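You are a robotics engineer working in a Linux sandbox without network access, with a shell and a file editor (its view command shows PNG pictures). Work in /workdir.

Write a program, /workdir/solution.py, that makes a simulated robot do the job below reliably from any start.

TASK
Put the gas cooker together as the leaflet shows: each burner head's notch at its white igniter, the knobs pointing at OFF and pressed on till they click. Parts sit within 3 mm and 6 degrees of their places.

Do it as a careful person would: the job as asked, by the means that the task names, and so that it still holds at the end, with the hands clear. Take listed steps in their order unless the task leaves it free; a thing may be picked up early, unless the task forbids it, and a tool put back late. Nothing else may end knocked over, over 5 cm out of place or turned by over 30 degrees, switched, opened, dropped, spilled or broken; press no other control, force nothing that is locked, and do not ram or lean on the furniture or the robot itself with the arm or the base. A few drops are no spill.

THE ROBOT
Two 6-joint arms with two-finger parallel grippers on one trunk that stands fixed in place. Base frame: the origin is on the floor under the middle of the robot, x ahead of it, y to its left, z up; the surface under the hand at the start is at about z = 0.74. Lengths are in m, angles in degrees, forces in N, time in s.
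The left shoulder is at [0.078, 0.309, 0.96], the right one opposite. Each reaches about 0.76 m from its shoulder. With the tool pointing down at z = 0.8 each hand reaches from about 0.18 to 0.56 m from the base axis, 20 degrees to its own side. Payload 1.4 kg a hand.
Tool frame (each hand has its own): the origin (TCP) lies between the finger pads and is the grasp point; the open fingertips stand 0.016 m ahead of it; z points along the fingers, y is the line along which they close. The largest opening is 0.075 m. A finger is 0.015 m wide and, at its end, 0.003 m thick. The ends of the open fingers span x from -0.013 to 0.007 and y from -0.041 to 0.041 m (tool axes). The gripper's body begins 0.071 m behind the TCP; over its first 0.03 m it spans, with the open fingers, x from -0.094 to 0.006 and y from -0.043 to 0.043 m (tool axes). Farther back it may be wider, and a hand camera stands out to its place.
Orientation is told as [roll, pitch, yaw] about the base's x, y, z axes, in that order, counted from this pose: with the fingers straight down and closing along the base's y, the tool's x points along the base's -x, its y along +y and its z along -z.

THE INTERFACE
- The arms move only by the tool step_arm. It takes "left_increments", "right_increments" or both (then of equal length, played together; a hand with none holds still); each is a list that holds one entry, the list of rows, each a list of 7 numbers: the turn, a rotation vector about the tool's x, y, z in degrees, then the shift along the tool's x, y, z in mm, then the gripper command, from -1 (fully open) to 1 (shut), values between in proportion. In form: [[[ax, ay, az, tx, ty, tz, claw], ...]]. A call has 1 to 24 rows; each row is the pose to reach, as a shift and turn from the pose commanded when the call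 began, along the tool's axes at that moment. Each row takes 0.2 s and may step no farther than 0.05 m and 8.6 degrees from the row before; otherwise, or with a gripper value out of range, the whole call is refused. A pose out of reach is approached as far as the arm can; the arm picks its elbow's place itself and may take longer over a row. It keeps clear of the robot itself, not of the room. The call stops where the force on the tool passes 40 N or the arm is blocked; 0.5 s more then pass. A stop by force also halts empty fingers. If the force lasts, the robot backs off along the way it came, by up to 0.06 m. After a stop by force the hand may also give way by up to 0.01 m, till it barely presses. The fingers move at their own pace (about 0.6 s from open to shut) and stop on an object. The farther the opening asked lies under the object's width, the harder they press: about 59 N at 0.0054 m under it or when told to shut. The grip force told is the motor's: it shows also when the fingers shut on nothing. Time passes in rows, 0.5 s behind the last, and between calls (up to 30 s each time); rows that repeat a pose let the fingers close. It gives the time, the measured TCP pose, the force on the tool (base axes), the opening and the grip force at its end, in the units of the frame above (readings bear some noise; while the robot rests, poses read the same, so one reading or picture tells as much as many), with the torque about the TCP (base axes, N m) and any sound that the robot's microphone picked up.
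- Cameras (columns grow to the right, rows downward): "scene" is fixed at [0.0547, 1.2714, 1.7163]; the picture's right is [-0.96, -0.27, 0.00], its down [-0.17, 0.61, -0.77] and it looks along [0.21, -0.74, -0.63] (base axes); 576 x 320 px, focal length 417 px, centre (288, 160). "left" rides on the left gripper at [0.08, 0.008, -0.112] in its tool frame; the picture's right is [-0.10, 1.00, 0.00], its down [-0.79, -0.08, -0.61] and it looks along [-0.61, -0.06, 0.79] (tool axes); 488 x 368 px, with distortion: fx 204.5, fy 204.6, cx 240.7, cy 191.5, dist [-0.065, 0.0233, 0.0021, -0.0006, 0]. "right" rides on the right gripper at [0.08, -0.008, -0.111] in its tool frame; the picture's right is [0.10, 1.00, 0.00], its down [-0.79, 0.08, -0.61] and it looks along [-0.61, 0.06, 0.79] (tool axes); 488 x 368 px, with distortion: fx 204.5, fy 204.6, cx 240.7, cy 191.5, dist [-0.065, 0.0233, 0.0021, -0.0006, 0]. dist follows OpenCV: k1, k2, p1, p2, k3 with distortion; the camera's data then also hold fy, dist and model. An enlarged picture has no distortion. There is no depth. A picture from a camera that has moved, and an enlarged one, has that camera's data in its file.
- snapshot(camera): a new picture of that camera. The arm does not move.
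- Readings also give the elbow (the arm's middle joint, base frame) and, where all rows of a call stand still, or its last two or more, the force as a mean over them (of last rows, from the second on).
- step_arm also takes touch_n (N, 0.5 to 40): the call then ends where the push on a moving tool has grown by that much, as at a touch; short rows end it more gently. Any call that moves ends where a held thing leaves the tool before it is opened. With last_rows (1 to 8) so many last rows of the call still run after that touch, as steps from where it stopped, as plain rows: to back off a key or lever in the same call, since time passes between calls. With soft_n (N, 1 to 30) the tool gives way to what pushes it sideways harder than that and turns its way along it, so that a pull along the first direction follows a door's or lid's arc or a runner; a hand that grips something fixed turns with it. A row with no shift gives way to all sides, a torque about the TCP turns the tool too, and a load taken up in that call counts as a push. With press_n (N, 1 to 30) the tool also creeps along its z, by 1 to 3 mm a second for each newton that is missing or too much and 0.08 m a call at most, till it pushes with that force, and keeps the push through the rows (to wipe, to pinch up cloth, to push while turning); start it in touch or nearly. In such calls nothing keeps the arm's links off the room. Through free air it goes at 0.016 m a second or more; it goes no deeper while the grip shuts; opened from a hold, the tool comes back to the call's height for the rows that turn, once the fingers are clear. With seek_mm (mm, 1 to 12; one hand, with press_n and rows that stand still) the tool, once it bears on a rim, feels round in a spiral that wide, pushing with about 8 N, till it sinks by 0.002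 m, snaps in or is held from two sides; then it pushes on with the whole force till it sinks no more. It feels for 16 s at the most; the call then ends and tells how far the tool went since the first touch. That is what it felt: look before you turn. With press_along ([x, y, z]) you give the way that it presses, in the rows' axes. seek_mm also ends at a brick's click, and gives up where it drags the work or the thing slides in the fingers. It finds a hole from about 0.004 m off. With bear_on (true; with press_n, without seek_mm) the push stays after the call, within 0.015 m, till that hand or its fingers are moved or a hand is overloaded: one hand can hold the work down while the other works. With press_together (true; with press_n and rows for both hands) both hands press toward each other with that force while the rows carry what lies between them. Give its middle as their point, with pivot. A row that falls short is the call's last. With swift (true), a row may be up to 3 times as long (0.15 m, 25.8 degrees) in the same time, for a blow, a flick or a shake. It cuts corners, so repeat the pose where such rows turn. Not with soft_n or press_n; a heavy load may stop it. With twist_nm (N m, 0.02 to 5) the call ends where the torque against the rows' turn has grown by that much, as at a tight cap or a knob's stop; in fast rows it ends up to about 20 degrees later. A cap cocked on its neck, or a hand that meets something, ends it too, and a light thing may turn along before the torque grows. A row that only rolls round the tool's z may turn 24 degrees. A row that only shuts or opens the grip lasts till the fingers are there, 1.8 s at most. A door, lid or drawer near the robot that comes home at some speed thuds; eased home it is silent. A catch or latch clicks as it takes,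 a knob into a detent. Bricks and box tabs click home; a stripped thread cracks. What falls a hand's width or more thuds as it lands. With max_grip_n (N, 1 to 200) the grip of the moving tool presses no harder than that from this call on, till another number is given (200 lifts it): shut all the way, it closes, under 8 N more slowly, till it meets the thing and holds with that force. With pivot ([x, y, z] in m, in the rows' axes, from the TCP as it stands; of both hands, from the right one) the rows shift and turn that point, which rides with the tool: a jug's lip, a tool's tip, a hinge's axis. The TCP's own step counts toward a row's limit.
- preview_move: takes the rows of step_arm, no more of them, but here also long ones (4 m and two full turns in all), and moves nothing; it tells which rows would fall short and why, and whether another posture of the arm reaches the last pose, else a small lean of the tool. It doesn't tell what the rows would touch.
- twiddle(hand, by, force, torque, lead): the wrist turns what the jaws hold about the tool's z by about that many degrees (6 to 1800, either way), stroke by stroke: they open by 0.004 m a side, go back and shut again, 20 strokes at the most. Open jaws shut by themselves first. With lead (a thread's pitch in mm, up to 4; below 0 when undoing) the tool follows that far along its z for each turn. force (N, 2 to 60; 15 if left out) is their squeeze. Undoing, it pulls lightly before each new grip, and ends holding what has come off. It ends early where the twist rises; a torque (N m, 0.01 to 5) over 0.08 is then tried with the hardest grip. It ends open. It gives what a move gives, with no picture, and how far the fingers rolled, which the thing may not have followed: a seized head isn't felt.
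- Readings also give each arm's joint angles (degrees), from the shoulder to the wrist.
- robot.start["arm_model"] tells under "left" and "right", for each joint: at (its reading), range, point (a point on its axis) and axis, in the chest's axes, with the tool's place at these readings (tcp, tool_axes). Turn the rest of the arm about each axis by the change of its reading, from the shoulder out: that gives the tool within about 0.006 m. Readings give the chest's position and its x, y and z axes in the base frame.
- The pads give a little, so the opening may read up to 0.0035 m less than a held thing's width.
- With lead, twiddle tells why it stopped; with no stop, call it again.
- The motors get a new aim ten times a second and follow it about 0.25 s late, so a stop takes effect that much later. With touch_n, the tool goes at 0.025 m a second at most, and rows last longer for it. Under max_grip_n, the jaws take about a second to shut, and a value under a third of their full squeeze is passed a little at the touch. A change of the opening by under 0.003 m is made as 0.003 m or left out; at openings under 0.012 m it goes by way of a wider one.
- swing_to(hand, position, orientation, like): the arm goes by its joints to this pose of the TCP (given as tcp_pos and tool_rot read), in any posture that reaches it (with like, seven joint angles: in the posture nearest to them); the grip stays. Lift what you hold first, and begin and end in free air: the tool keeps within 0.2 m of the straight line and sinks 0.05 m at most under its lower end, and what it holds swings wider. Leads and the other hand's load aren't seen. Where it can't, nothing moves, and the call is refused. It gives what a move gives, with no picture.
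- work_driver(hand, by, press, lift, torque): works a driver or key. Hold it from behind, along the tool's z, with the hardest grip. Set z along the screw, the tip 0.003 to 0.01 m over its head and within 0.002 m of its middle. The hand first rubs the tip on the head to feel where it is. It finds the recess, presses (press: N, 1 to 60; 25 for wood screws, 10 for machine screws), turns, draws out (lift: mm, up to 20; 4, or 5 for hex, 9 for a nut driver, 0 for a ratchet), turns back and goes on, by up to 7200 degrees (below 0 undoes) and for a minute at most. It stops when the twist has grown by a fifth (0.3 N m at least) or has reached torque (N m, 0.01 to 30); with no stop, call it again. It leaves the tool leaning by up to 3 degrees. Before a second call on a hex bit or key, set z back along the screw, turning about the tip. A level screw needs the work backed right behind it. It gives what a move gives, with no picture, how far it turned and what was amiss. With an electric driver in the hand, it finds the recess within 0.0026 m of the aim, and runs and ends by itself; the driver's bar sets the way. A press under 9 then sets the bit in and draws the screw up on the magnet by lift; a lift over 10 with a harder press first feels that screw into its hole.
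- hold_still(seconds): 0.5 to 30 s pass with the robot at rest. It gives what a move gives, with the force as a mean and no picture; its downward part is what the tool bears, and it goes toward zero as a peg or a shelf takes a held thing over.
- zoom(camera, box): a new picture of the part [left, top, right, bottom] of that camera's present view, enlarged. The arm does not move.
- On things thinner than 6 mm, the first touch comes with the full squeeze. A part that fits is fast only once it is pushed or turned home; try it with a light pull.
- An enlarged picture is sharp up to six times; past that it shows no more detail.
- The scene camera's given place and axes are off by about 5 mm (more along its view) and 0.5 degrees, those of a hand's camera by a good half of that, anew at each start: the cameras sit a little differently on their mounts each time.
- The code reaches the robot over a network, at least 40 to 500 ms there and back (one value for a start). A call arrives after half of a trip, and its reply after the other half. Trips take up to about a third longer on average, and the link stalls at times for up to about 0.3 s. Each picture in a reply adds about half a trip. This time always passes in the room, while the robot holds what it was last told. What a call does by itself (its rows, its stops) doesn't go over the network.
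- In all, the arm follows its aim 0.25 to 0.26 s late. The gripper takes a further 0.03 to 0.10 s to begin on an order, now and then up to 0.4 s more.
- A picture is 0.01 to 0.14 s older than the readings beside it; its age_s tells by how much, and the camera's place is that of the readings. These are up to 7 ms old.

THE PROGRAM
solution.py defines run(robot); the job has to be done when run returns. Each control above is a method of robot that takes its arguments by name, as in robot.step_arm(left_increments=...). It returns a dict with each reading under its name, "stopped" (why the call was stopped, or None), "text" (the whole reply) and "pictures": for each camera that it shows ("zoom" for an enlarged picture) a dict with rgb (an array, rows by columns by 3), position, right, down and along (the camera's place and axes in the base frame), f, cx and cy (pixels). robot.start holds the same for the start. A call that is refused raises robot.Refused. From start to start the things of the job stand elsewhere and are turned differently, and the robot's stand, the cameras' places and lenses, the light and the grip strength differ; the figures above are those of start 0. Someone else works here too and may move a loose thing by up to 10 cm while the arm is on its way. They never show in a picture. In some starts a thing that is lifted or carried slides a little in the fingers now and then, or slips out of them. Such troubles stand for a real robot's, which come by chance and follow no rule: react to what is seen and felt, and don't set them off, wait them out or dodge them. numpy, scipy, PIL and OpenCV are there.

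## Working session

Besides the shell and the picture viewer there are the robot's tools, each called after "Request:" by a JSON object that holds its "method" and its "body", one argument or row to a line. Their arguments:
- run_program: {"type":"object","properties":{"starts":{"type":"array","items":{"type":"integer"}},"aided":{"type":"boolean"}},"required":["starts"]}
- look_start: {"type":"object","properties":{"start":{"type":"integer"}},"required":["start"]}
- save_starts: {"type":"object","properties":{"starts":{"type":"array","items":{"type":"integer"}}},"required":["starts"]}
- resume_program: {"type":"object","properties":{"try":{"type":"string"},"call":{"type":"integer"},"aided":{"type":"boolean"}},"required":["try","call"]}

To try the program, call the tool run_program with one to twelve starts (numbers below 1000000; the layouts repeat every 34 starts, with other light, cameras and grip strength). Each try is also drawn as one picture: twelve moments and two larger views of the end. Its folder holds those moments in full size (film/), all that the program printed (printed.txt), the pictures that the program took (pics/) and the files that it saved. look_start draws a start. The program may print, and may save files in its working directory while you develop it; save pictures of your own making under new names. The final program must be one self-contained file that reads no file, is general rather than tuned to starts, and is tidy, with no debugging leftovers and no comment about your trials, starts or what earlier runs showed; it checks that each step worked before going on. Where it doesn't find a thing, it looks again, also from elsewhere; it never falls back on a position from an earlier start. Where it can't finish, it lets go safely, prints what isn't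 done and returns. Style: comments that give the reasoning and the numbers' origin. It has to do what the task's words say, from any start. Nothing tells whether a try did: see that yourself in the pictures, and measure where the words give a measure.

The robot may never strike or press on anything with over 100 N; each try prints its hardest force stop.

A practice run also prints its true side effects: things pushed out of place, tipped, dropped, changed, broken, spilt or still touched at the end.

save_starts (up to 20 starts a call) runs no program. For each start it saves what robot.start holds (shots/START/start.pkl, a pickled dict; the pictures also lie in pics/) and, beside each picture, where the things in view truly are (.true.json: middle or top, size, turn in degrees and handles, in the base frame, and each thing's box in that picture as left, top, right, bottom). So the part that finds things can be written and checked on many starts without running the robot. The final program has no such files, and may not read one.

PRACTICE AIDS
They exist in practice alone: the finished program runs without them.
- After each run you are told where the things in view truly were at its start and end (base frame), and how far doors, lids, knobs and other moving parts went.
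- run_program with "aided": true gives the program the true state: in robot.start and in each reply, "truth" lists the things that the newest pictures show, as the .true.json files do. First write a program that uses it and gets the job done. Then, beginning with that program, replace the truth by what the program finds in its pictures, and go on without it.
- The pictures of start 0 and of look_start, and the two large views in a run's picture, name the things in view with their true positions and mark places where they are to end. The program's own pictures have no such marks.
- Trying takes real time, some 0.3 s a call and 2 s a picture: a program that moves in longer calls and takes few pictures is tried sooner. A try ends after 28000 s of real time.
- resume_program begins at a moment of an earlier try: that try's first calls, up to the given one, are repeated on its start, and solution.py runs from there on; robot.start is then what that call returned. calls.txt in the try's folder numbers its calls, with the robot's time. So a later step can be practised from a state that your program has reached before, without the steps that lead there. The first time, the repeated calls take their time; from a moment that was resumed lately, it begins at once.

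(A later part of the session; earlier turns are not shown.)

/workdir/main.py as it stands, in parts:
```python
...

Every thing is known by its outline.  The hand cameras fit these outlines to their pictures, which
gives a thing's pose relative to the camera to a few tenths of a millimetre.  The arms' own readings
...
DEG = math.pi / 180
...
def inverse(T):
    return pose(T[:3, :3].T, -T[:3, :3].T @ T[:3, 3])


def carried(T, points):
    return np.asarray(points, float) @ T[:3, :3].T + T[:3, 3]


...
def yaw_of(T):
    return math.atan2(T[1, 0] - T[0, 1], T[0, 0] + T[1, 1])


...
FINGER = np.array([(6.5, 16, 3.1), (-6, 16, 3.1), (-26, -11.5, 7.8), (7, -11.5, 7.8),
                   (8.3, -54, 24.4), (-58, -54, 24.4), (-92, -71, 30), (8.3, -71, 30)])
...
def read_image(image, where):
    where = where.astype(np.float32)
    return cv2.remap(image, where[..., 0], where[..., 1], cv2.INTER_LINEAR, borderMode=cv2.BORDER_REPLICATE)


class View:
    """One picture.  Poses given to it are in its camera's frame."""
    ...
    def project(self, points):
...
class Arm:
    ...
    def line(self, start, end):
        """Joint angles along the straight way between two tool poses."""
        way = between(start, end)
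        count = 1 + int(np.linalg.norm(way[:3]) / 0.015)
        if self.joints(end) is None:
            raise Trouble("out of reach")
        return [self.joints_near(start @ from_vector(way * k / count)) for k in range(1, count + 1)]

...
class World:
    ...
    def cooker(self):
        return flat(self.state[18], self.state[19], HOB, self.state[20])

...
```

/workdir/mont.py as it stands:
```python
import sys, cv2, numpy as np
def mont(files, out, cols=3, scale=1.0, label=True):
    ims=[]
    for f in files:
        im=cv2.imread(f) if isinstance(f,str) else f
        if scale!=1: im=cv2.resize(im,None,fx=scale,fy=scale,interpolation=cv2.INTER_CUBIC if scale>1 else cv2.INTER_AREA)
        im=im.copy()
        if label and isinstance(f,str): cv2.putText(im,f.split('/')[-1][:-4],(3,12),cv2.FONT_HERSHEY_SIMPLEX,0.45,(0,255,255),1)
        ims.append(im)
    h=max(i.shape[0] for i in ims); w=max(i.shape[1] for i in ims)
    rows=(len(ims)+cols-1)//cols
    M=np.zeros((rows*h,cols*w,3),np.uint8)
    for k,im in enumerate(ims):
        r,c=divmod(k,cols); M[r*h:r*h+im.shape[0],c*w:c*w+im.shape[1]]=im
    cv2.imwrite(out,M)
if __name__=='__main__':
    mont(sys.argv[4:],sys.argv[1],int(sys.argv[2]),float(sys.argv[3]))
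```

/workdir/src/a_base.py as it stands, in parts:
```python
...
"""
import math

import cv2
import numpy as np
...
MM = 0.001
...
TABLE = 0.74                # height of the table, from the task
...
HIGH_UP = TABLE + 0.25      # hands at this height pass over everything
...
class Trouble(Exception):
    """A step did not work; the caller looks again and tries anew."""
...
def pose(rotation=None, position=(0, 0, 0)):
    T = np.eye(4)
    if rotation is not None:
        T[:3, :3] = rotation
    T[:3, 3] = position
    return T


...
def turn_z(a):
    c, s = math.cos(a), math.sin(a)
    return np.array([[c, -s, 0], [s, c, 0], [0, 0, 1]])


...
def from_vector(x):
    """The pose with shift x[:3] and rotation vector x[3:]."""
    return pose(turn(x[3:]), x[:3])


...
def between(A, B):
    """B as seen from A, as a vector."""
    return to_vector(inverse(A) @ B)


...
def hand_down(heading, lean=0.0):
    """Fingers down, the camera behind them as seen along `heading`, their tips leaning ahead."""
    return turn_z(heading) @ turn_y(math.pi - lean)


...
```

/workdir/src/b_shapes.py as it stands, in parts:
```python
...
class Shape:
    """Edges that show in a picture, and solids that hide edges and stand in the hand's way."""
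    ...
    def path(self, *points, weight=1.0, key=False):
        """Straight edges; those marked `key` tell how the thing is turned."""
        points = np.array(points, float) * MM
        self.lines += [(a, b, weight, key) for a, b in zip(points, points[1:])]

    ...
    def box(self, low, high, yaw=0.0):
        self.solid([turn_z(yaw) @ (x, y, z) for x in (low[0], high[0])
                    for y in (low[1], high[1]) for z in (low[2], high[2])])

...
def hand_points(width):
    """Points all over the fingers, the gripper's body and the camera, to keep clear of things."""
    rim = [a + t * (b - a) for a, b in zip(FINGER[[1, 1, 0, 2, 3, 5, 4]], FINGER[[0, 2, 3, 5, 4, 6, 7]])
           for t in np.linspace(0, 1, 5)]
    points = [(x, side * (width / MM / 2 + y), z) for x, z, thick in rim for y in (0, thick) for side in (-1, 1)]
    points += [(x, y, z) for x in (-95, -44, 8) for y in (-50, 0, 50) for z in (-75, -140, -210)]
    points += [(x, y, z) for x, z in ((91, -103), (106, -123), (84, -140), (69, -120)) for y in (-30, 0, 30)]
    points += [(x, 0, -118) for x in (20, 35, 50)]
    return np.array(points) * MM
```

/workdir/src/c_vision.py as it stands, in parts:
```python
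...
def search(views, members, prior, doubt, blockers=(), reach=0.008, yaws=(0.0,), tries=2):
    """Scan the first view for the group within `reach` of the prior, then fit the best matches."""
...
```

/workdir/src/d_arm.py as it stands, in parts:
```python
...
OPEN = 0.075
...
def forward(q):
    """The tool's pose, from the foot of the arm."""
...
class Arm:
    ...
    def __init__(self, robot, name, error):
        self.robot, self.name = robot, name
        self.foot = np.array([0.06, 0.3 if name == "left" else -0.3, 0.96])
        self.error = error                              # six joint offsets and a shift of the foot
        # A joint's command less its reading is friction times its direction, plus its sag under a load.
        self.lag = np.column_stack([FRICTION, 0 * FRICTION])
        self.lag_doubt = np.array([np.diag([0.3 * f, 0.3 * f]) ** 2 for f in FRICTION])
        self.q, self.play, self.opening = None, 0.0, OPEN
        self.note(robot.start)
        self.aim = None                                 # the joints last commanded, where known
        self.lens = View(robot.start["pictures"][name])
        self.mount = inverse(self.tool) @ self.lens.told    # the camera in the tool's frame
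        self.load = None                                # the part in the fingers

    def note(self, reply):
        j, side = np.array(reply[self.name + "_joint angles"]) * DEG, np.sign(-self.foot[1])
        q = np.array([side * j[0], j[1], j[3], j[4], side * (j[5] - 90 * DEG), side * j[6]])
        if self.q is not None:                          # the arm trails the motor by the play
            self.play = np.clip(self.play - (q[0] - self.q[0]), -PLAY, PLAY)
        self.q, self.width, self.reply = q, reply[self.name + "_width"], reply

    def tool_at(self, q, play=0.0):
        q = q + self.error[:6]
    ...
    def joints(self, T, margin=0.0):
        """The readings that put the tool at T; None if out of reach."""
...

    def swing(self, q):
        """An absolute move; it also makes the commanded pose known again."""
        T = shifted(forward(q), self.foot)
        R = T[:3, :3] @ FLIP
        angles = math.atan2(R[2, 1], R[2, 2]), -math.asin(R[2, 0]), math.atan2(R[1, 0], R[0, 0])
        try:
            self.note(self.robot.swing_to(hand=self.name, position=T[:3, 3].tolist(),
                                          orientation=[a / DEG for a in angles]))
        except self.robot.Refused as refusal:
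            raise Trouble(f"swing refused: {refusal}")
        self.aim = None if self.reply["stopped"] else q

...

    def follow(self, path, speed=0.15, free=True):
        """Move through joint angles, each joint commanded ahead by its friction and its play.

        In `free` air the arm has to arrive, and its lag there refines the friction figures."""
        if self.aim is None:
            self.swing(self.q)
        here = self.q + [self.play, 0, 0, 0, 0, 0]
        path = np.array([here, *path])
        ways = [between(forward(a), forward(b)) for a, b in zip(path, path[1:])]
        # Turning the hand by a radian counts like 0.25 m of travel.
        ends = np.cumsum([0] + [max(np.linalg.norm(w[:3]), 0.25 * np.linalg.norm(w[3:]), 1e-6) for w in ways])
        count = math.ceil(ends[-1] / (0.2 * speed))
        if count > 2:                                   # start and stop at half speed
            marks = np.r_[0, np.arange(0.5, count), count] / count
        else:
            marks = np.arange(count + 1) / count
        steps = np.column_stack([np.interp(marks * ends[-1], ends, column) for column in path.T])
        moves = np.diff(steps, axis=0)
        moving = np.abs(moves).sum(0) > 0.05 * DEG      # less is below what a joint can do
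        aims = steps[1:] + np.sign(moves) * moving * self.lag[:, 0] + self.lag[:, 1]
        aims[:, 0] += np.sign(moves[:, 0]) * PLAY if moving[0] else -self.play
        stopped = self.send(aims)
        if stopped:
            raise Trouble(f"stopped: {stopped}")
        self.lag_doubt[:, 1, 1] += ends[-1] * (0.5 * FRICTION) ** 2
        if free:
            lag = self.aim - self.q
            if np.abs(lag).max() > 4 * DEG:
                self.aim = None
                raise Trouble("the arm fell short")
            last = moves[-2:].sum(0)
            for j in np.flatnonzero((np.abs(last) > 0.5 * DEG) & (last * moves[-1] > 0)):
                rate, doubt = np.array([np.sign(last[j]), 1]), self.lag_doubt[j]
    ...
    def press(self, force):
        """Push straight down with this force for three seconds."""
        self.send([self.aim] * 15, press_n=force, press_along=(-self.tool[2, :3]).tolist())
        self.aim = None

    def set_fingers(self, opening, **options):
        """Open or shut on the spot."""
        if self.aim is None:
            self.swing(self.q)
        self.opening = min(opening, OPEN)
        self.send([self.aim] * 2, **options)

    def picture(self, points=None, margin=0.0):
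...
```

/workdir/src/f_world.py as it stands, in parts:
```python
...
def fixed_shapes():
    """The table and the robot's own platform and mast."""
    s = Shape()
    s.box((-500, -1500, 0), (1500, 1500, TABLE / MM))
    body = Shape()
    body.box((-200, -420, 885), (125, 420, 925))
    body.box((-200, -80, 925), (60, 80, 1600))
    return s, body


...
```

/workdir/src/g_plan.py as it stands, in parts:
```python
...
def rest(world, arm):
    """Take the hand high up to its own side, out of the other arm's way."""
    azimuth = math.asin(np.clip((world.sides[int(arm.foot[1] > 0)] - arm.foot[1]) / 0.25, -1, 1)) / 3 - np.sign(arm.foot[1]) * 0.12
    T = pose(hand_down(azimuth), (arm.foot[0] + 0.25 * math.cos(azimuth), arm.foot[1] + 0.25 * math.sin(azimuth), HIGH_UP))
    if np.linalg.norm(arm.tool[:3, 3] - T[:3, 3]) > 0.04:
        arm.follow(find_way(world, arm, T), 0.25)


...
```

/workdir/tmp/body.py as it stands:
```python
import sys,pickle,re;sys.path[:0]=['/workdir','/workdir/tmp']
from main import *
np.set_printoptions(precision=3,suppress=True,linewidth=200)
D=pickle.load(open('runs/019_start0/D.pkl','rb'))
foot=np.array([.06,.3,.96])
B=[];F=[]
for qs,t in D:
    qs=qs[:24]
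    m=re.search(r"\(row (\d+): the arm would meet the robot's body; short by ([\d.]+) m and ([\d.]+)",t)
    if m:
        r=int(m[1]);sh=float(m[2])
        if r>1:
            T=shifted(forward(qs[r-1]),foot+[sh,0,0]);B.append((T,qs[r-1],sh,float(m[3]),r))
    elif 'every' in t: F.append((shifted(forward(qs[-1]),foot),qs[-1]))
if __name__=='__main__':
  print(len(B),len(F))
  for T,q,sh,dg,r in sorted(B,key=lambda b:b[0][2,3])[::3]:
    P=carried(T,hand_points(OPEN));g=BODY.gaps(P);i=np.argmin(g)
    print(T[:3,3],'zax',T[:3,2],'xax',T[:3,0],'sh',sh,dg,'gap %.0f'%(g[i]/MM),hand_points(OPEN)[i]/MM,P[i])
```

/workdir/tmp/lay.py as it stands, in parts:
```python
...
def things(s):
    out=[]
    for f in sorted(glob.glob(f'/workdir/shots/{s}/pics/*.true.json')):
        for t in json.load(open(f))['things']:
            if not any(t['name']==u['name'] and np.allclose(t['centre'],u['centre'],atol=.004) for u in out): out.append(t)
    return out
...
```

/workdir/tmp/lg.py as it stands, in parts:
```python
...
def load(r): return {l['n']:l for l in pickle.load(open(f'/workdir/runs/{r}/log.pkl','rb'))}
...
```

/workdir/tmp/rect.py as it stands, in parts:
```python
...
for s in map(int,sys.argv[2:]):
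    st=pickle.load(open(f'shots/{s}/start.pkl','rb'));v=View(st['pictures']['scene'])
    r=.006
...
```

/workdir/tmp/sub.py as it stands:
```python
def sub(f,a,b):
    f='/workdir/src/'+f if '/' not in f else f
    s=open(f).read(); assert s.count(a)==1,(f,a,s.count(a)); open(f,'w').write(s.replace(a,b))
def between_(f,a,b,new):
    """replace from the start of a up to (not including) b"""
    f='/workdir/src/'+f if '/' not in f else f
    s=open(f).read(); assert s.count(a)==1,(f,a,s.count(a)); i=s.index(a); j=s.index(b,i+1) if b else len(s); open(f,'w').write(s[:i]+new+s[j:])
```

```bash
cd /workdir; cat > tmp/body4.py <<'E'
from body import *
from scipy.optimize import least_squares
# use only low poses, as in grasps; residual = x shift to the boundary
sel=[b for b in B if b[0][0,3]>.14 and b[0][2,3]<.87]
TB=np.array([b[0] for b in sel]);TF=np.array([f[0] for f in F if f[0][2,3]<.87])
rim=[a+t*(b-a) for a,b in zip(FINGER[[1,1,0,2,3,5,4]],FINGER[[0,2,3,5,4,6,7]]) for t in np.linspace(0,1,5)]
a=np.arange(0,360,45)*DEG
def hand(p):
    r1,r2,cx,cz,cw,cr,y1,z1=p[5:13]
    H0=[(x,s*(37.5+y),z) for x,z,th in rim for y in(0,th) for s in(-1,1)]
    cyl=[(-44+r*np.cos(t),r*np.sin(t),z) for t in a for r,z in((r1,-120),(r1,-140),(r2,-160),(r2,-185),(r2,-210))]
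    bx=[(x,y,z) for x in(-94,-44,6) for y in(-y1,0,y1) for z in(-71,(z1-71)/2,z1)]
    cam=[(cx+cr*np.cos(t),y,cz+cr*np.sin(t)) for t in a for y in(-cw,cw)]+[(x,0,-118) for x in(20,35,50)]
    return np.vstack([H0,cyl,bx,cam])
def W(T,H): return H@T[:,:3,:3].transpose(0,2,1)+T[:,None,:3,3]*1000
def boxd(P,lo,hi):
    d=np.maximum(lo-P,P-hi);return np.linalg.norm(np.maximum(d,0),axis=-1)+np.minimum(d.max(-1),0)
TO=TB.copy();TO[:,0,3]+=.02;TA=np.vstack([TF,TO])
def g(T,p):
    P=W(T,hand(p))
    return boxd(P,np.array([-200,-p[3],p[1]-p[2]]),np.array([p[0],p[3],p[1]+p[2]]))-p[4]
def res(p): return np.r_[g(TB,p).min(1),np.minimum(g(TA,p).min(1),0),.02*(p-p0)]
rng=np.random.default_rng(0);R=[]
p0=np.array([150,847,15,430,15, 40,35,85,-121,25,18,45,-105.])
lo=np.array([100,800,10,380,8, 20,20,60,-140,10,10,35,-140]);hi=np.array([200,900,50,480,40, 60,60,100,-100,40,40,70,-90])
for it in range(8):
    r=least_squares(res,np.clip(p0+rng.normal(0,6,13)*(it>0),lo+.5,hi-.5),bounds=(lo,hi),loss='soft_l1',f_scale=3,max_nfev=30);R.append((r.cost,r.x));print(round(r.cost),r.x.round(),flush=True)
R.sort(key=lambda r:r[0]);p=R[0][1]
G=g(TB,p);x=G.min(1);i=G.argmin(1);H=hand(p);PB=W(TB,H)
print(np.percentile(x,[0,2,10,25,50,75,90,98]))
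for k in np.argsort(x)[list(range(8))+list(range(-12,0))]: print('%.0f'%x[k],H[i[k]].round(),PB[k,i[k]].round(),TB[k,:3,3],TB[k,:3,2].round(2),TB[k,:3,0].round(2))
E
PYTHONPATH=$PYTHONPATH:tmp timeout 560 python tmp/body4.py
cat > tmp/near.py <<'E'
import sys;sys.path[:0]=['/workdir','/workdir/tmp']
from lay import things
for s in range(34):
    print(s,[(t['name'],round(t['centre'][0],3),round(t['centre'][1],3)) for t in things(s) if t['centre'][0]<.235 and 'cooker' not in t['name']])
E
python tmp/near.py | grep -v '\[\]'
```

```text
1184 [ 155.  833.   27.  436.    8.   42.   29.   83. -129.   18.   12.   45.  -91.]
1185 [ 155.  833.   28.  436.    8.   42.   29.   84. -129.   18.   12.   40.  -92.]
1185 [ 155.  833.   27.  435.    8.   37.   28.   83. -129.   18.   12.   49.  -90.]
1185 [ 155.  833.   28.  436.    8.   42.   29.   84. -129.   18.   12.   40.  -91.]
1186 [ 155.  833.   27.  436.    8.   42.   29.   83. -129.   18.   12.   39.  -97.]
1184 [ 155.  833.   27.  436.    8.   43.   29.   83. -129.   18.   12.   43.  -93.]
1185 [ 155.  833.   27.  435.    8.   37.   28.   83. -129.   18.   12.   50.  -90.]
1297 [ 155.  840.   19.  436.    8.   42.   29.   75. -130.   18.   19.   47.  -92.]
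[-14.704  -8.069  -4.126  -2.396   0.065   2.282   4.634  22.654]
-15 [  92.  -18. -137.] [148. -15. 822.] [ 0.244 -0.147  0.79 ] [ 0.35 -0.61 -0.71] [-0.35  0.61 -0.71]
-13 [  92.  -18. -137.] [150. 184. 822.] [0.241 0.049 0.79 ] [ 0.33 -0.62 -0.71] [-0.33  0.62 -0.71]
-9 [  92.  -18. -137.] [153. -18. 852.] [ 0.302 -0.084  0.82 ] [ 0.61 -0.36 -0.71] [-0.61  0.36 -0.71]
-9 [  8. -68. -71.] [154.  15. 828.] [0.25  0.033 0.82 ] [ 0.64  0.18 -0.75] [-0.27  0.96 -0.  ]
-7 [  8. -68. -71.] [155. 371. 814.] [0.243 0.381 0.77 ] [ 0.51 -0.49 -0.71] [-0.51  0.49 -0.71]
-6 [  8. -68. -71.] [156. 372. 844.] [0.237 0.388 0.79 ] [ 0.4  -0.39 -0.83] [-0.59  0.58 -0.56]
-6 [  92.  -18. -120.] [ 77. 422. 862.] [0.21  0.406 0.79 ] [ 0.39 -0.1  -0.91] [-0.88  0.23 -0.41]
-5 [  8. -68. -71.] [157. 169. 816.] [0.233 0.155 0.755] [ 0.13 -0.39 -0.91] [-0.29  0.87 -0.41]
8 [  8.  58. -43.] [171. 316. 861.] [0.203 0.265 0.82 ] [ 0.2   0.06 -0.98] [-0.94 -0.27 -0.21]
9 [-92. -68. -71.] [171.  42. 865.] [0.237 0.003 0.755] [-0.48 -0.29 -0.83] [ 0.71  0.43 -0.56]
9 [-92. -68. -71.] [ 167. -119.  872.] [ 0.253 -0.131  0.77 ] [-0.3  -0.28 -0.91] [ 0.67  0.62 -0.41]
9 [  8.  68. -71.] [170. 408. 868.] [0.25  0.353 0.86 ] [ 0.51 -0.42 -0.75] [-0.64 -0.77 -0.  ]
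10 [-92. -68. -71.] [ 170. -101.  870.] [ 0.224 -0.144  0.755] [-0.55 -0.45 -0.71] [ 0.55  0.45 -0.71]
13 [  6. -41.  16.] [176. 209. 806.] [0.19  0.248 0.82 ] [-0.21  0.02 -0.98] [-0.97  0.12  0.21]
15 [-92. -68. -71.] [176. -46. 870.] [ 0.206 -0.108  0.755] [-0.69 -0.16 -0.71] [ 0.69  0.16 -0.71]
18 [  8. -68. -71.] [180. 301. 858.] [0.208 0.367 0.79 ] [ 0.21 -0.01 -0.98] [-0.98  0.07 -0.21]
26 [  7.  38. -22.] [175. 457. 877.] [0.21  0.436 0.86 ] [ 0.33  0.24 -0.91] [-0.74 -0.54 -0.41]
27 [  83.   18. -116.] [119. 302. 895.] [0.214 0.224 0.82 ] [ 0.1  -0.66 -0.75] [-0.99 -0.14 -0.  ]
40 [  92.  -18. -120.] [139. 259. 908.] [0.255 0.345 0.86 ] [ 0.49  0.27 -0.83] [-0.72 -0.41 -0.56]
45 [  7. -44.  -5.] [207. 261. 865.] [0.22  0.304 0.86 ] [ 0. -0. -1.] [-0.99  0.15 -0.  ]
4 [('brass flame ring', 0.221, 0.066), ('large burner cap', 0.221, 0.402), ('small burner cap', 0.228, 0.176), ('control knob', 0.229, 0.324)]
8 [('large burner head', 0.186, -0.036), ('brass flame ring', 0.233, 0.049), ('burner tray', 0.229, -0.25), ('small burner cap', 0.231, 0.134), ('control knob', 0.225, 0.201), ('control knob', 0.231, 0.305)]
10 [('brass flame ring', 0.234, 0.031), ('large burner cap', 0.232, 0.252), ('small burner head', 0.215, 0.358), ('control knob', 0.197, 0.108), ('control knob', 0.233, 0.173)]
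12 [('large burner head', 0.226, 0.023), ('brass flame ring', 0.209, 0.116), ('large burner cap', 0.23, 0.402), ('small burner head', 0.214, 0.518), ('small burner cap', 0.23, 0.185), ('control knob', 0.215, 0.25)]
23 [('small burner head', 0.207, 0.371), ('control knob', 0.186, 0.183)]
27 [('control knob', 0.227, 0.265)]
```

```bash
cd /workdir; grep -h '!!\|lag ' runs/018_start0/out.txt | cut -c1-420; ls runs/018_start0 | head -20; sed -n 1,12p runs/018_start0/calls.txt | cut -c1-200
```

```text
    lag [ 0.63 -0.56  0.48 -2.28  0.21 -0.39] q [-17.5  23.2 117.2  -0.3  16.4 -70.7] ["left joints allow a turn about the tool's z of: [190.0, -40.0]"]
    lag [ 0.06  2.81  1.68 -3.82 -0.19  0.1 ] q [-65.5  38.8  93.7  24.3  -9.7 -24.7] ["left hand out of reach, approached as far as the arm can: row 6 (row 6: the arm would meet the robot's body; short by 0.006 m and 0.0 degrees)", "left joints allow a turn about the tool's z of: [60.0, 0.0]"]
    lag [-0.15  5.79  3.29 -8.41 -0.74 -0.12] q [-65.6  38.8  93.7  24.3  -9.7 -24.5] ["left hand out of reach, approached as far as the arm can: row 2 (row 2: the arm would meet the robot's body; short by 0.003 m and 0.0 degrees)", "left joints allow a turn about the tool's z of: [50.0, -90.0]"]
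    lag [ 0.04  5.79  3.09 -8.51 -0.74 -0.46] q [-65.6  38.8  93.9  24.4  -9.7 -24.6] ["left joints allow a turn about the tool's z of: [60.0, -90.0]"]
    lag [ 0.04  6.19  3.19 -8.61 -0.74 -0.46] q [-65.6  38.4  93.8  24.5  -9.7 -24.6] ["left joints allow a turn about the tool's z of: [60.0, -90.0]"]
    lag [ 0.04  6.19  3.19 -8.61 -0.74 -0.46] q [-65.6  38.4  93.8  24.5  -9.7 -24.6] ["left joints allow a turn about the tool's z of: [70.0, -90.0]"]
    lag [ 0.04  5.99  2.79 -8.11 -0.74 -0.46] q [-65.6  38.6  94.2  24.   -9.7 -24.6] ["left joints allow a turn about the tool's z of: [60.0, -90.0]"]
    lag [-0.19  2.14  5.24 -8.36 -0.8  -0.39] q [-65.4  33.7  86.9  36.4  -8.9 -24.2] ["left joints allow a turn about the tool's z of: [140.0, -90.0]"]
    lag [ 0.07  4.28  6.16 -9.51 -0.65 -0.01] q [-63.9  31.4  88.8  33.6  -1.   -4.8] ["left joints allow a turn about the tool's z of: [120.0, -110.0]"]
    lag [-0.22  3.55  1.35 -4.4   0.08 -0.13] q [ 19.2  -4.4 155.8   4.3  -7.6 -18.7] ["left hand out of reach, approached as far as the arm can: row 3 (row 3: the arm would meet the robot's body; short by 0.004 m and 0.0 degrees)", "left joints allow a turn about the tool's z of: [0.0, -70.0]"]
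    !! 418.8 None ["left joints allow a turn about the tool's z of: [120.0, -120.0]", 'heard: snap']
    !! 457.4 None ["left joints allow a turn about the tool's z of: [130.0, -100.0]", 'heard: snap']
calls.txt
film
film.png
log.pkl
moves.pkl
out.txt
ov
pics
printed.txt
solution.py
1 0.1 s snapshot
2 0.3 s zoom
3 0.5 s zoom
4 1.4 s swing_to
5 3.1 s step_arm
6 3.2 s snapshot
7 3.4 s zoom
8 3.6 s zoom
9 3.9 s snapshot
10 5.4 s swing_to
11 7.7 s step_arm
12 7.8 s snapshot
```

```bash
cd /workdir; cat > tmp/e1.py <<'E'
from sub import *
# hand + body
sub('b_shapes.py','''    points += [(x, y, z) for x in (-95, -44, 8) for y in (-50, 0, 50) for z in (-75, -140, -210)]
    points += [(x, y, z) for x, z in ((91, -103), (106, -123), (84, -140), (69, -120)) for y in (-30, 0, 30)]
''','''    points += [(x, y, z) for x in (-94, -44, 6) for y in (-43, 0, 43) for z in (-71, -101)]
    points += [turn_z(a) @ (r, 0, z) - (44, 0, 0) for r, z in ((43, -120), (43, -140), (31, -170), (31, -205))
               for a in np.arange(8) * 45 * DEG]
    points += [(x, y, z) for x, z in ((91, -105), (103, -123), (84, -141), (69, -122)) for y in (-23, 0, 23)]
''')
sub('f_world.py','''    """The table and the robot's own platform and mast."""
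    s = Shape()
    s.box((-500, -1500, 0), (1500, 1500, TABLE / MM))
    body = Shape()
    body.box((-200, -420, 885), (125, 420, 925))
    body.box((-200, -80, 925), (60, 80, 1600))
    return s, body
''','''    """The table, and the robot's platform, mast and shoulders with the margin that the arms keep from them."""
    table, body = Shape(), Shape()
    table.box((-500, -1500, 0), (1500, 1500, TABLE / MM))
    body.box((-200, -444, 798), (163, 444, 868))
    body.box((-200, -80, 868), (60, 80, 1600))
    for y in (-300, 300):
        body.box((0, y - 50, 868), (130, y + 50, 1010))
    return table, body
''')
# arm
sub('d_arm.py','''        self.q, self.play, self.opening = None, 0.0, OPEN
''','''        self.q, self.play, self.opening = None, 0.0, OPEN
        self.snaps = 0                                  # how many snaps were heard while this arm moved
''')
sub('d_arm.py','''        self.q, self.width, self.reply = q, reply[self.name + "_width"], reply
''','''        self.q, self.width, self.reply = q, reply[self.name + "_width"], reply
        self.snaps += bool(re.search("heard:.*(snap|click)", reply.get("text", "")))
''')
sub('a_base.py','import math\n','import math\nimport re\n')
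between_('d_arm.py','''        try:
            self.note(self.robot.swing_to''','''    def follow(''','''        self.order(self.robot.swing_to, hand=self.name, position=T[:3, 3].tolist(),
                   orientation=[a / DEG for a in angles], like=list(self.reply[self.name + "_joint angles"]))
        self.aim = q

    def rows(self, start, poses):
        """The argument of step_arm that leads from one commanded pose through others."""
        ways, claw = [between(start, T) for T in poses], 1 - 2 * self.opening / OPEN
        return {self.name + "_increments": [[[*(w[3:] / DEG).tolist(), *(w[:3] / MM).tolist(), claw] for w in ways]]}

    def commanded(self):
        if self.aim is None:
            self.swing(self.q)
        return forward(self.aim)

    def may_go(self, *poses):
        """Ask the robot whether it would let the tool go through these poses."""
        start, postures = self.commanded(), [self.joints(T) for T in poses]
        if any(q is None for q in postures):
            return False
        return "short" not in self.robot.preview_move(**self.rows(start, map(forward, postures)))["text"]

    def send(self, aims, **options):
        """Command joint angles, one set a row."""
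        poses = [self.commanded()]
        for q in aims:                                  # split what exceeds a row's 50 mm and 8.6 degrees
            last = poses[-1]
            way = between(last, forward(q))
            count = 1 + int(max(np.linalg.norm(way[:3]) / 0.048, np.linalg.norm(way[3:]) / (8.3 * DEG)))
            poses += [last @ from_vector(way * k / count) for k in range(1, count + 1)]
        for first in range(1, len(poses), 24):
            self.order(self.robot.step_arm, **self.rows(poses[first - 1], poses[first:first + 24]), **options)
        self.aim = aims[-1]

''')
sub('d_arm.py','''    def swing(self, q):
''','''    def order(self, control, **arguments):
        """Call a control that moves the arm; it has to run to its end."""
        self.aim = None
        try:
            self.note(control(**arguments))
        except self.robot.Refused as refusal:
            raise Trouble(f"a move was refused: {refusal}") from None
        if self.reply["stopped"] or "out of reach" in self.reply["text"]:
            raise Trouble(f"a move ended early: {self.reply['stopped'] or 'out of reach'}")

    def swing(self, q):
''')
sub('d_arm.py','''        if self.aim is None:
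            self.swing(self.q)
        here =''','''        self.commanded()
        here =''')
sub('d_arm.py','''        stopped = self.send(aims)
        if stopped:
            raise Trouble(f"stopped: {stopped}")
''','''        self.send(aims)
''')
sub('d_arm.py','''        self.send([self.aim] * 15, press_n=force''','''        self.commanded()
        self.send([self.aim] * 15, press_n=force''')
sub('d_arm.py','''    def set_fingers(self, opening, **options):
        """Open or shut on the spot."""
        if self.aim is None:
            self.swing(self.q)
        self.opening = min(opening, OPEN)
        self.send([self.aim] * 2, **options)
''','''    def set_fingers(self, opening):
        """Open or shut on the spot."""
        self.commanded()
        self.opening = opening
        self.send([self.aim] * 2)
''')
between_('g_plan.py','''    azimuth = math.asin(''','''    if np.linalg.norm(arm.tool''','''    y = np.clip(math.copysign(0.4, arm.foot[1]), world.sides[0] + 0.1, world.sides[1] - 0.1)
    azimuth = math.asin((y - arm.foot[1]) / 0.25)
    T = pose(hand_down(azimuth), (arm.foot[0] + 0.25 * math.cos(azimuth), y, HIGH_UP))
''')
E
PYTHONPATH=$PYTHONPATH:tmp python tmp/e1.py && ./build.sh && (python tmp/plan.py $(seq 0 2 33) > tmp/p0.txt & python tmp/plan.py $(seq 1 2 33) > tmp/p1.txt; wait; sort -n tmp/p0.txt tmp/p1.txt)
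```

```text
0 3s knob: L2.4 l0 e123/75 r-13/-14
1 7s knob: L2.3* l0 e148/119 r51/-44 > L0.2 l0 e120/103 r53/-15
2 10s large head: R2.5* l0 e99/94 r-47/48 > L0.4 l24 e80/58 r-20/13 | small head: L3.0* l0 e126/86 r-49/58 > L0.9 l34 e122/66 r-25/21 | knob: L2.2* l0 e119/119 r49/-45 > L0.2 l0 e118/65 r42/-13
3 8s large head: R3.3* l12 e48/124 r-31/55 > L0.9 l34 e54/59 r-28/20 | knob: L2.4* l0 e102/118 r61/-42 > L0.3 l12 e128/70 r40/-16
4 3s 
5 9s small head: L2.0* l0 e136/112 r-40/36 > L0.0 l0 e113/64 r-43/35 | knob: L2.5 l24 e119/44 r-107/-6 | knob: L3.1* l0 e126/122 r-47/55 > L1.0 l34 e153/60 r-18/-14
6 6s large head: R3.0* l0 e70/82 r61/-58 > L0.9 l34 e97/56 r33/-4 | small head: L3.3* l0 e107/95 r64/-48 > L1.2 l42 e141/65 r6/-4 | pan support: NONE | pan support: R3.8* l34 e50/129 r-14/-5 > L0.9 l34 e89/58 r14/31
7 4s small head: L2.9* l0 e94/102 r-48/59 > L0.9 l34 e134/62 r-25/17 | pan support: R1.9 l48 e55/75 r-43/-8
8 8s knob: L2.3* l0 e154/114 r-58/-32 > L0.3 l12 e126/56 r22/-24 | knob: L2.8* l12 e135/109 r30/-51 > L0.6 l24 e137/55 r27/-33
9 3s 
10 5s small head: L2.5* l12 e138/77 r10/-8 > L0.4 l24 e126/76 r0/-4
11 4s knob: L3.3 l48 e139/60 r69/-12 | knob: NONE
12 11s flame ring: L2.1 l12 e126/84 r-39/-32 | large cap: L2.5 l25 e125/87 r-31/-52 | knob: L2.6* l0 e155/102 r83/-25 > L0.3 l12 e115/76 r20/3 | knob: L4.5* l12 e138/115 r5/-85 > L0.5 l12 e114/75 r79/-8
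13 9s pan support: NONE | knob: L3.3* l0 e117/117 r-65/62 > L1.1 l34 e144/51 r-31/1 | knob: L3.5* l0 e133/119 r48/-45 > L1.4 l34 e152/47 r8/-6
14 3s small head: L3.9* l12 e65/91 r-48/66 > L1.7 l48 e134/56 r-20/14 | pan support: L1.9 l48 e55/74 r22/42
15 6s knob: L2.2* l0 e146/117 r-45/38 > L0.2 l0 e117/94 r-40/-1
16 4s large head: L1.8 l34 e49/51 r-94/34 | small head: L3.4* l0 e93/79 r-50/69 > L1.3 l42 e123/55 r-24/5 | pan support: L2.1 l48 e57/83 r36/41
17 3s 
18 8s small head: L3.3* l0 e96/109 r56/-54 > L1.2 l42 e151/59 r8/-8 | pan support: L2.0 l48 e46/100 r6/34 | knob: L2.5* l0 e106/119 r-43/59 > L0.3 l12 e126/62 r-51/-30
19 3s 
20 3s 
21 3s 
22 8s pan support: L3.0 l48 e41/125 r33/-34 | knob: L2.6* l12 e145/62 r87/-23 > L0.2 l0 e83/104 r28/-6
23 8s small head: L2.3* l12 e138/82 r1/-2 > L0.1 l12 e115/56 r6/3 | large cap: L2.5 l12 e156/90 r69/-2 | knob: L3.1* l12 e139/114 r-22/-55 > L0.3 l0 e122/109 r63/-24 | knob: L2.4 l0 e129/95 r-1/-36
24 11s large head: R2.9* l24 e62/126 r19/-27 > L0.4 l24 e78/65 r25/-22 | pan support: NONE | pan support: R2.5* l12 e55/111 r-25/-6 > L0.4 l24 e100/73 r2/32 | knob: L2.2* l0 e126/116 r41/-47 > L0.2 l0 e115/76 r41/-10
25 12s pan support: L1.9 l48 e57/108 r-1/49 | knob: L4.3* l0 e118/120 r49/-51 > L2.2 l34 e152/42 r12/-5 | knob: L5.1* l0 e109/117 r70/-68 > L2.8 l48 e160/67 r14/-11
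26 3s 
27 3s 
28 7s knob: L2.2* l0 e141/114 r-47/29 > L0.2 l0 e114/74 r-32/-15
29 3s large cap: NONE
30 2s 
31 4s small head: L2.6 l48 e112/53 r103/-10
32 4s large head: R2.5* l0 e94/107 r42/-40 > L0.4 l24 e83/60 r23/-20 | small head: L2.9* l0 e106/98 r-35/60 > L0.8 l34 e130/62 r-23/17
33 3s 
```

```bash
cd /workdir; cat > tmp/show.py <<'E'
import sys;sys.path[:0]=['/workdir','/workdir/tmp']
from main import *
from lay import things,cooker
for s in map(int,sys.argv[1:]):
    T=things(s);C=cooker(T);print(s,'cooker',C[:2,3].round(3),round(yaw_of(C)/DEG))
    print('   ',[(t['name'].replace('burner ','').replace('control ',''),round(t['centre'][0],3),round(t['centre'][1],3),round(t['yaw'])) for t in T if 'cooker' not in t['name']])
    for t in T:
        if 'support' in t['name']: print('    support dist',[round(math.hypot(t['centre'][0]-.06,t['centre'][1]-y),3) for y in(.3,-.3)])
E
python tmp/show.py 6 11 13 24 29 22; python mont.py tmp/m.png 2 0.95 shots/{6,11,13,24,29,22}/pics/000_scene.png
```

```text
6 cooker [0.612 0.267] -88
    [('tray', 0.445, 0.635, 126), ('large head', 0.427, -0.035, 49), ('brass flame ring', 0.411, 0.068, -88), ('large cap', 0.375, 0.371, -68), ('pan support', 0.657, 0.619, -149), ('tray', 0.466, -0.24, 129), ('small head', 0.38, 0.451, 174), ('small cap', 0.349, 0.139, -87), ('pan support', 0.707, -0.186, -21), ('knob', 0.421, 0.167, -107), ('knob', 0.384, 0.228, -15)]
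    support dist [0.677, 1.096]
    support dist [0.809, 0.657]
11 cooker [0.618 0.164] 99
    [('tray', 0.421, 0.673, -67), ('large head', 0.384, -0.037, -177), ('brass flame ring', 0.388, 0.077, -105), ('large cap', 0.388, 0.419, -165), ('pan support', 0.642, 0.621, -36), ('tray', 0.44, -0.207, 57), ('small head', 0.373, 0.504, 173), ('small cap', 0.357, 0.177, -99), ('pan support', 0.694, -0.171, -2), ('knob', 0.398, 0.254, 36), ('knob', 0.375, 0.325, 37)]
    support dist [0.665, 1.089]
    support dist [0.79, 0.647]
13 cooker [0.57  0.223] 85
    [('tray', 0.486, 0.699, 91), ('large head', 0.342, -0.009, -136), ('brass flame ring', 0.349, 0.118, -94), ('large cap', 0.37, 0.466, -52), ('pan support', 0.755, 0.572, 95), ('tray', 0.473, -0.175, 16), ('small head', 0.325, 0.573, -178), ('small cap', 0.327, 0.19, -90), ('pan support', 0.675, -0.171, -29), ('knob', 0.308, 0.259, -36), ('knob', 0.374, 0.354, -88)]
    support dist [0.746, 1.115]
    support dist [0.775, 0.628]
24 cooker [0.543 0.296] -86
    [('tray', 0.416, 0.665, -9), ('large head', 0.53, -0.026, 110), ('brass flame ring', 0.315, 0.128, -92), ('large cap', 0.331, 0.407, -91), ('pan support', 0.713, 0.682, -95), ('tray', 0.4, -0.144, 85), ('small head', 0.353, 0.522, 13), ('small cap', 0.305, 0.017, -139), ('pan support', 0.601, -0.198, 80), ('knob', 0.326, 0.249, 111), ('knob', 0.335, 0.312, -71)]
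    support dist [0.757, 1.179]
    support dist [0.735, 0.551]
29 cooker [0.517 0.204] -90
    [('tray', 0.385, 0.586, 167), ('large head', 0.461, -0.102, 140), ('brass flame ring', 0.315, -0.03, 173), ('large cap', 0.697, 0.484, -98), ('pan support', 0.566, 0.696, 1), ('tray', 0.41, -0.257, 11), ('small head', 0.425, 0.448, -132), ('small cap', 0.309, 0.076, -96), ('pan support', 0.612, -0.273, 36), ('knob', 0.334, 0.195, -111), ('knob', 0.328, 0.359, -168)]
    support dist [0.643, 1.117]
    support dist [0.796, 0.553]
22 cooker [0.466 0.304] -90
    [('tray', 0.306, 0.623, 112), ('large head', 0.407, 0.018, 62), ('brass flame ring', 0.295, 0.058, -89), ('large cap', 0.29, 0.393, -81), ('pan support', 0.601, 0.72, -43), ('tray', 0.361, -0.187, -112), ('small head', 0.266, 0.476, -155), ('small cap', 0.262, 0.173, -77), ('pan support', 0.619, -0.062, -106), ('knob', 0.293, 0.245, 90), ('knob', 0.268, 0.319, 179)]
    support dist [0.685, 1.155]
    support dist [0.666, 0.608]
```

View /workdir/tmp/m.png

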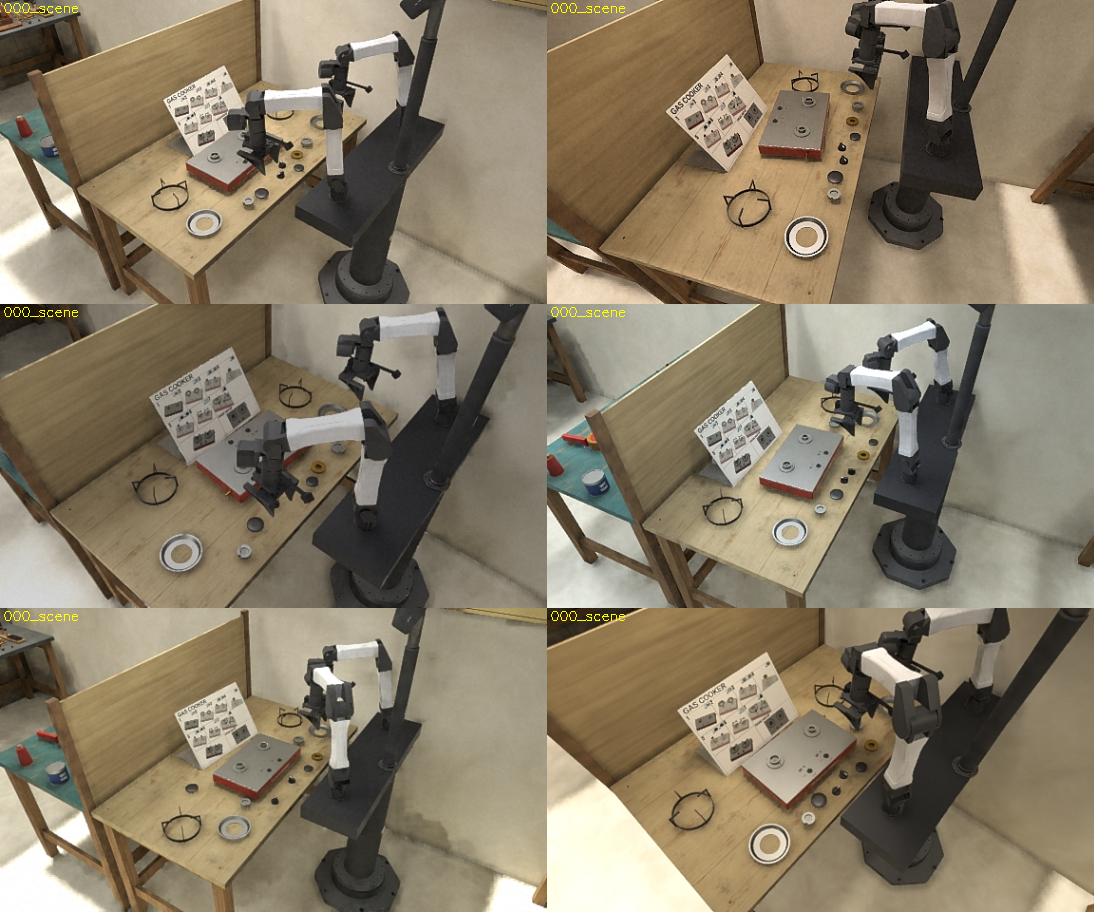

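```bash
cd /workdir; cat tmp/lay.py; cat > tmp/leaf.py <<'E'
import sys,pickle;sys.path[:0]=['/workdir','/workdir/tmp']
from main import *
from lay import things,cooker
print({t['name'] for s in range(34) for t in things(s)})
ims=[]
for s in range(34):
    r=pickle.load(open(f'shots/{s}/start.pkl','rb'));p=r['pictures']['scene'];v=View(p);C=cooker(things(s))
    xs,ys=np.meshgrid(np.arange(.3,-.3,-.004),np.arange(-.36,.36,.004),indexing='ij')
    P=np.stack([C[0,3]+.2+xs,C[1,3]-ys,0*xs+TABLE],-1);px=v.project(carried(inverse(v.told),P.reshape(-1,3))).reshape(*xs.shape,2)
    im=read_image(np.ascontiguousarray(p['rgb'][...,::-1]),px)
    for y in(-.3,-.2,-.1,0,.1,.2,.3): cv2.line(im,(int((y+.36)/.004),0),(int((y+.36)/.004),150),(0,255,0) if y else (0,0,255),1) if abs(y) in(0,.2) else 0
    for x in(.15,.25): cv2.line(im,(0,int((.5-x)/.004)),(180,int((.5-x)/.004)),(255,0,0),1)
    cv2.putText(im,'%d %d'%(s,yaw_of(C)/DEG),(2,145),0,.45,(0,255,255),1);ims.append(im)
ims+= [ims[0]*0]*2
cv2.imwrite('tmp/m.png',np.vstack([np.hstack(ims[i:i+6]) for i in range(0,36,6)]))
E
python tmp/leaf.py
```

```text
import sys,json,glob;sys.path.insert(0,'/workdir')
from main import *
def things(s):
    out=[]
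    for f in sorted(glob.glob(f'/workdir/shots/{s}/pics/*.true.json')):
        for t in json.load(open(f))['things']:
            if not any(t['name']==u['name'] and np.allclose(t['centre'],u['centre'],atol=.004) for u in out): out.append(t)
    return out
def cooker(T):
    c=[t for t in T if t['name']=='gas cooker'][0];return flat(*c['centre'][:2],HOB,c['yaw']*DEG)@flat(-.015,0,0)
if __name__=='__main__':
    np.set_printoptions(precision=3,suppress=True,linewidth=200)
    im=np.full((5*230,7*220,3),255,'u1');LF=[];Y=[]
    for s in range(34):
        T=things(s);C=cooker(T);sg=1 if C[0,1]>0 else -1
        o=np.array([s%7*220,s//7*230]);px=lambda p:tuple(int(v) for v in o+[(.85-p[1])*150,(1.1-p[0])*190+10])
        px=lambda p:tuple(int(v) for v in o+[(.85-p[1])*150,(1.2-p[0])*150+20])
        cv2.putText(im,'%d (%d)'%(s,len(T)),tuple(int(v) for v in o+[2,14]),0,.45,(0,0,0))
        for t in T:
            p=t['centre']
            if 'cooker' in t['name']:
                P=flat(*p,t['yaw']*DEG);a,b=np.array(t['size'][:2])/2
                cv2.polylines(im,[np.array([px(x) for x in carried(P,[(a,b,0),(-a,b,0),(-a,-b,0),(a,-b,0)])])],True,(0,0,200))
                if 'leaf' in t['name']: LF.append([*(carried(inverse(C),p)[:2]*sg),(t['yaw']-yaw_of(C)/DEG+90)%180-90,*t['size']])
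            else:
                cv2.circle(im,px(p),int(t['size'][0]*75+.5),(0,0,0) if 'supp' in t['name'] else (0,140,0),1)
                Y.append([*(carried(inverse(C),p)[:2]*sg),*p[:2]])
                if p[0]<.235: print(s,t['name'],p[:2],end='; ')
        for y in(.3,-.3): cv2.circle(im,px((.06,y)),3,(200,0,0),-1)
    print();print(np.min(LF,0),np.max(LF,0),len(LF));print(np.min(Y,0),np.max(Y,0))
    cv2.imwrite('tmp/m.png',im)
{'small burner head', 'large burner cap', 'gas cooker', 'burner tray', 'brass flame ring', 'pan support', 'control knob', 'cooker leaflet', 'large burner head', 'small burner cap'}
```

View /workdir/tmp/m.png

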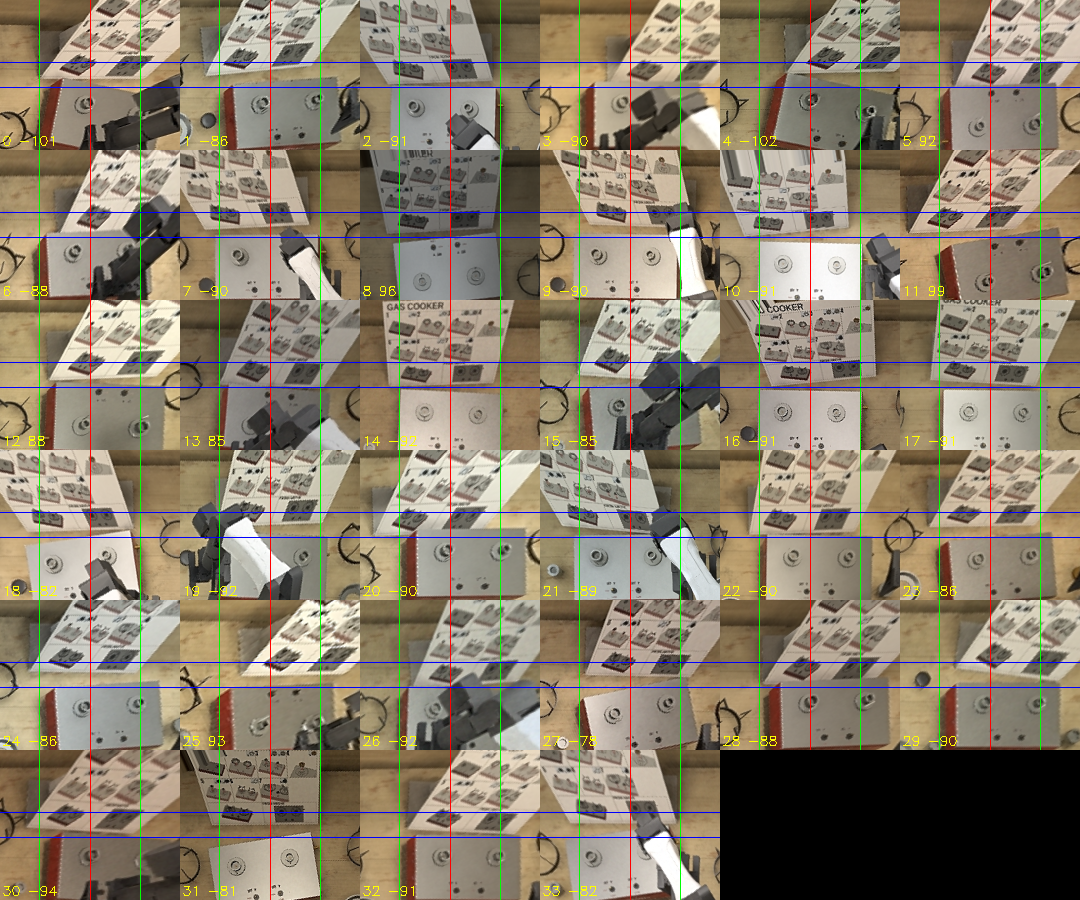

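```bash
cd /workdir; cat > tmp/leaf.py <<'E'
import sys,pickle;sys.path[:0]=['/workdir','/workdir/tmp']
from main import *
from lay import things,cooker
for s in range(34):
    T=things(s);C=cooker(T)
    for t in T:
        if 'leaf' in t['name']: print(s,(np.array(t['centre'])-C[:3,3]).round(3),t['size'],t['yaw'],round(yaw_of(C)/DEG),end=' | ' if s%2==0 else '\n')
E
python tmp/leaf.py
```

```text
12 [ 0.283 -0.021  0.071] [0.42, 0.193, 0.265] -87.0 88 | 
```

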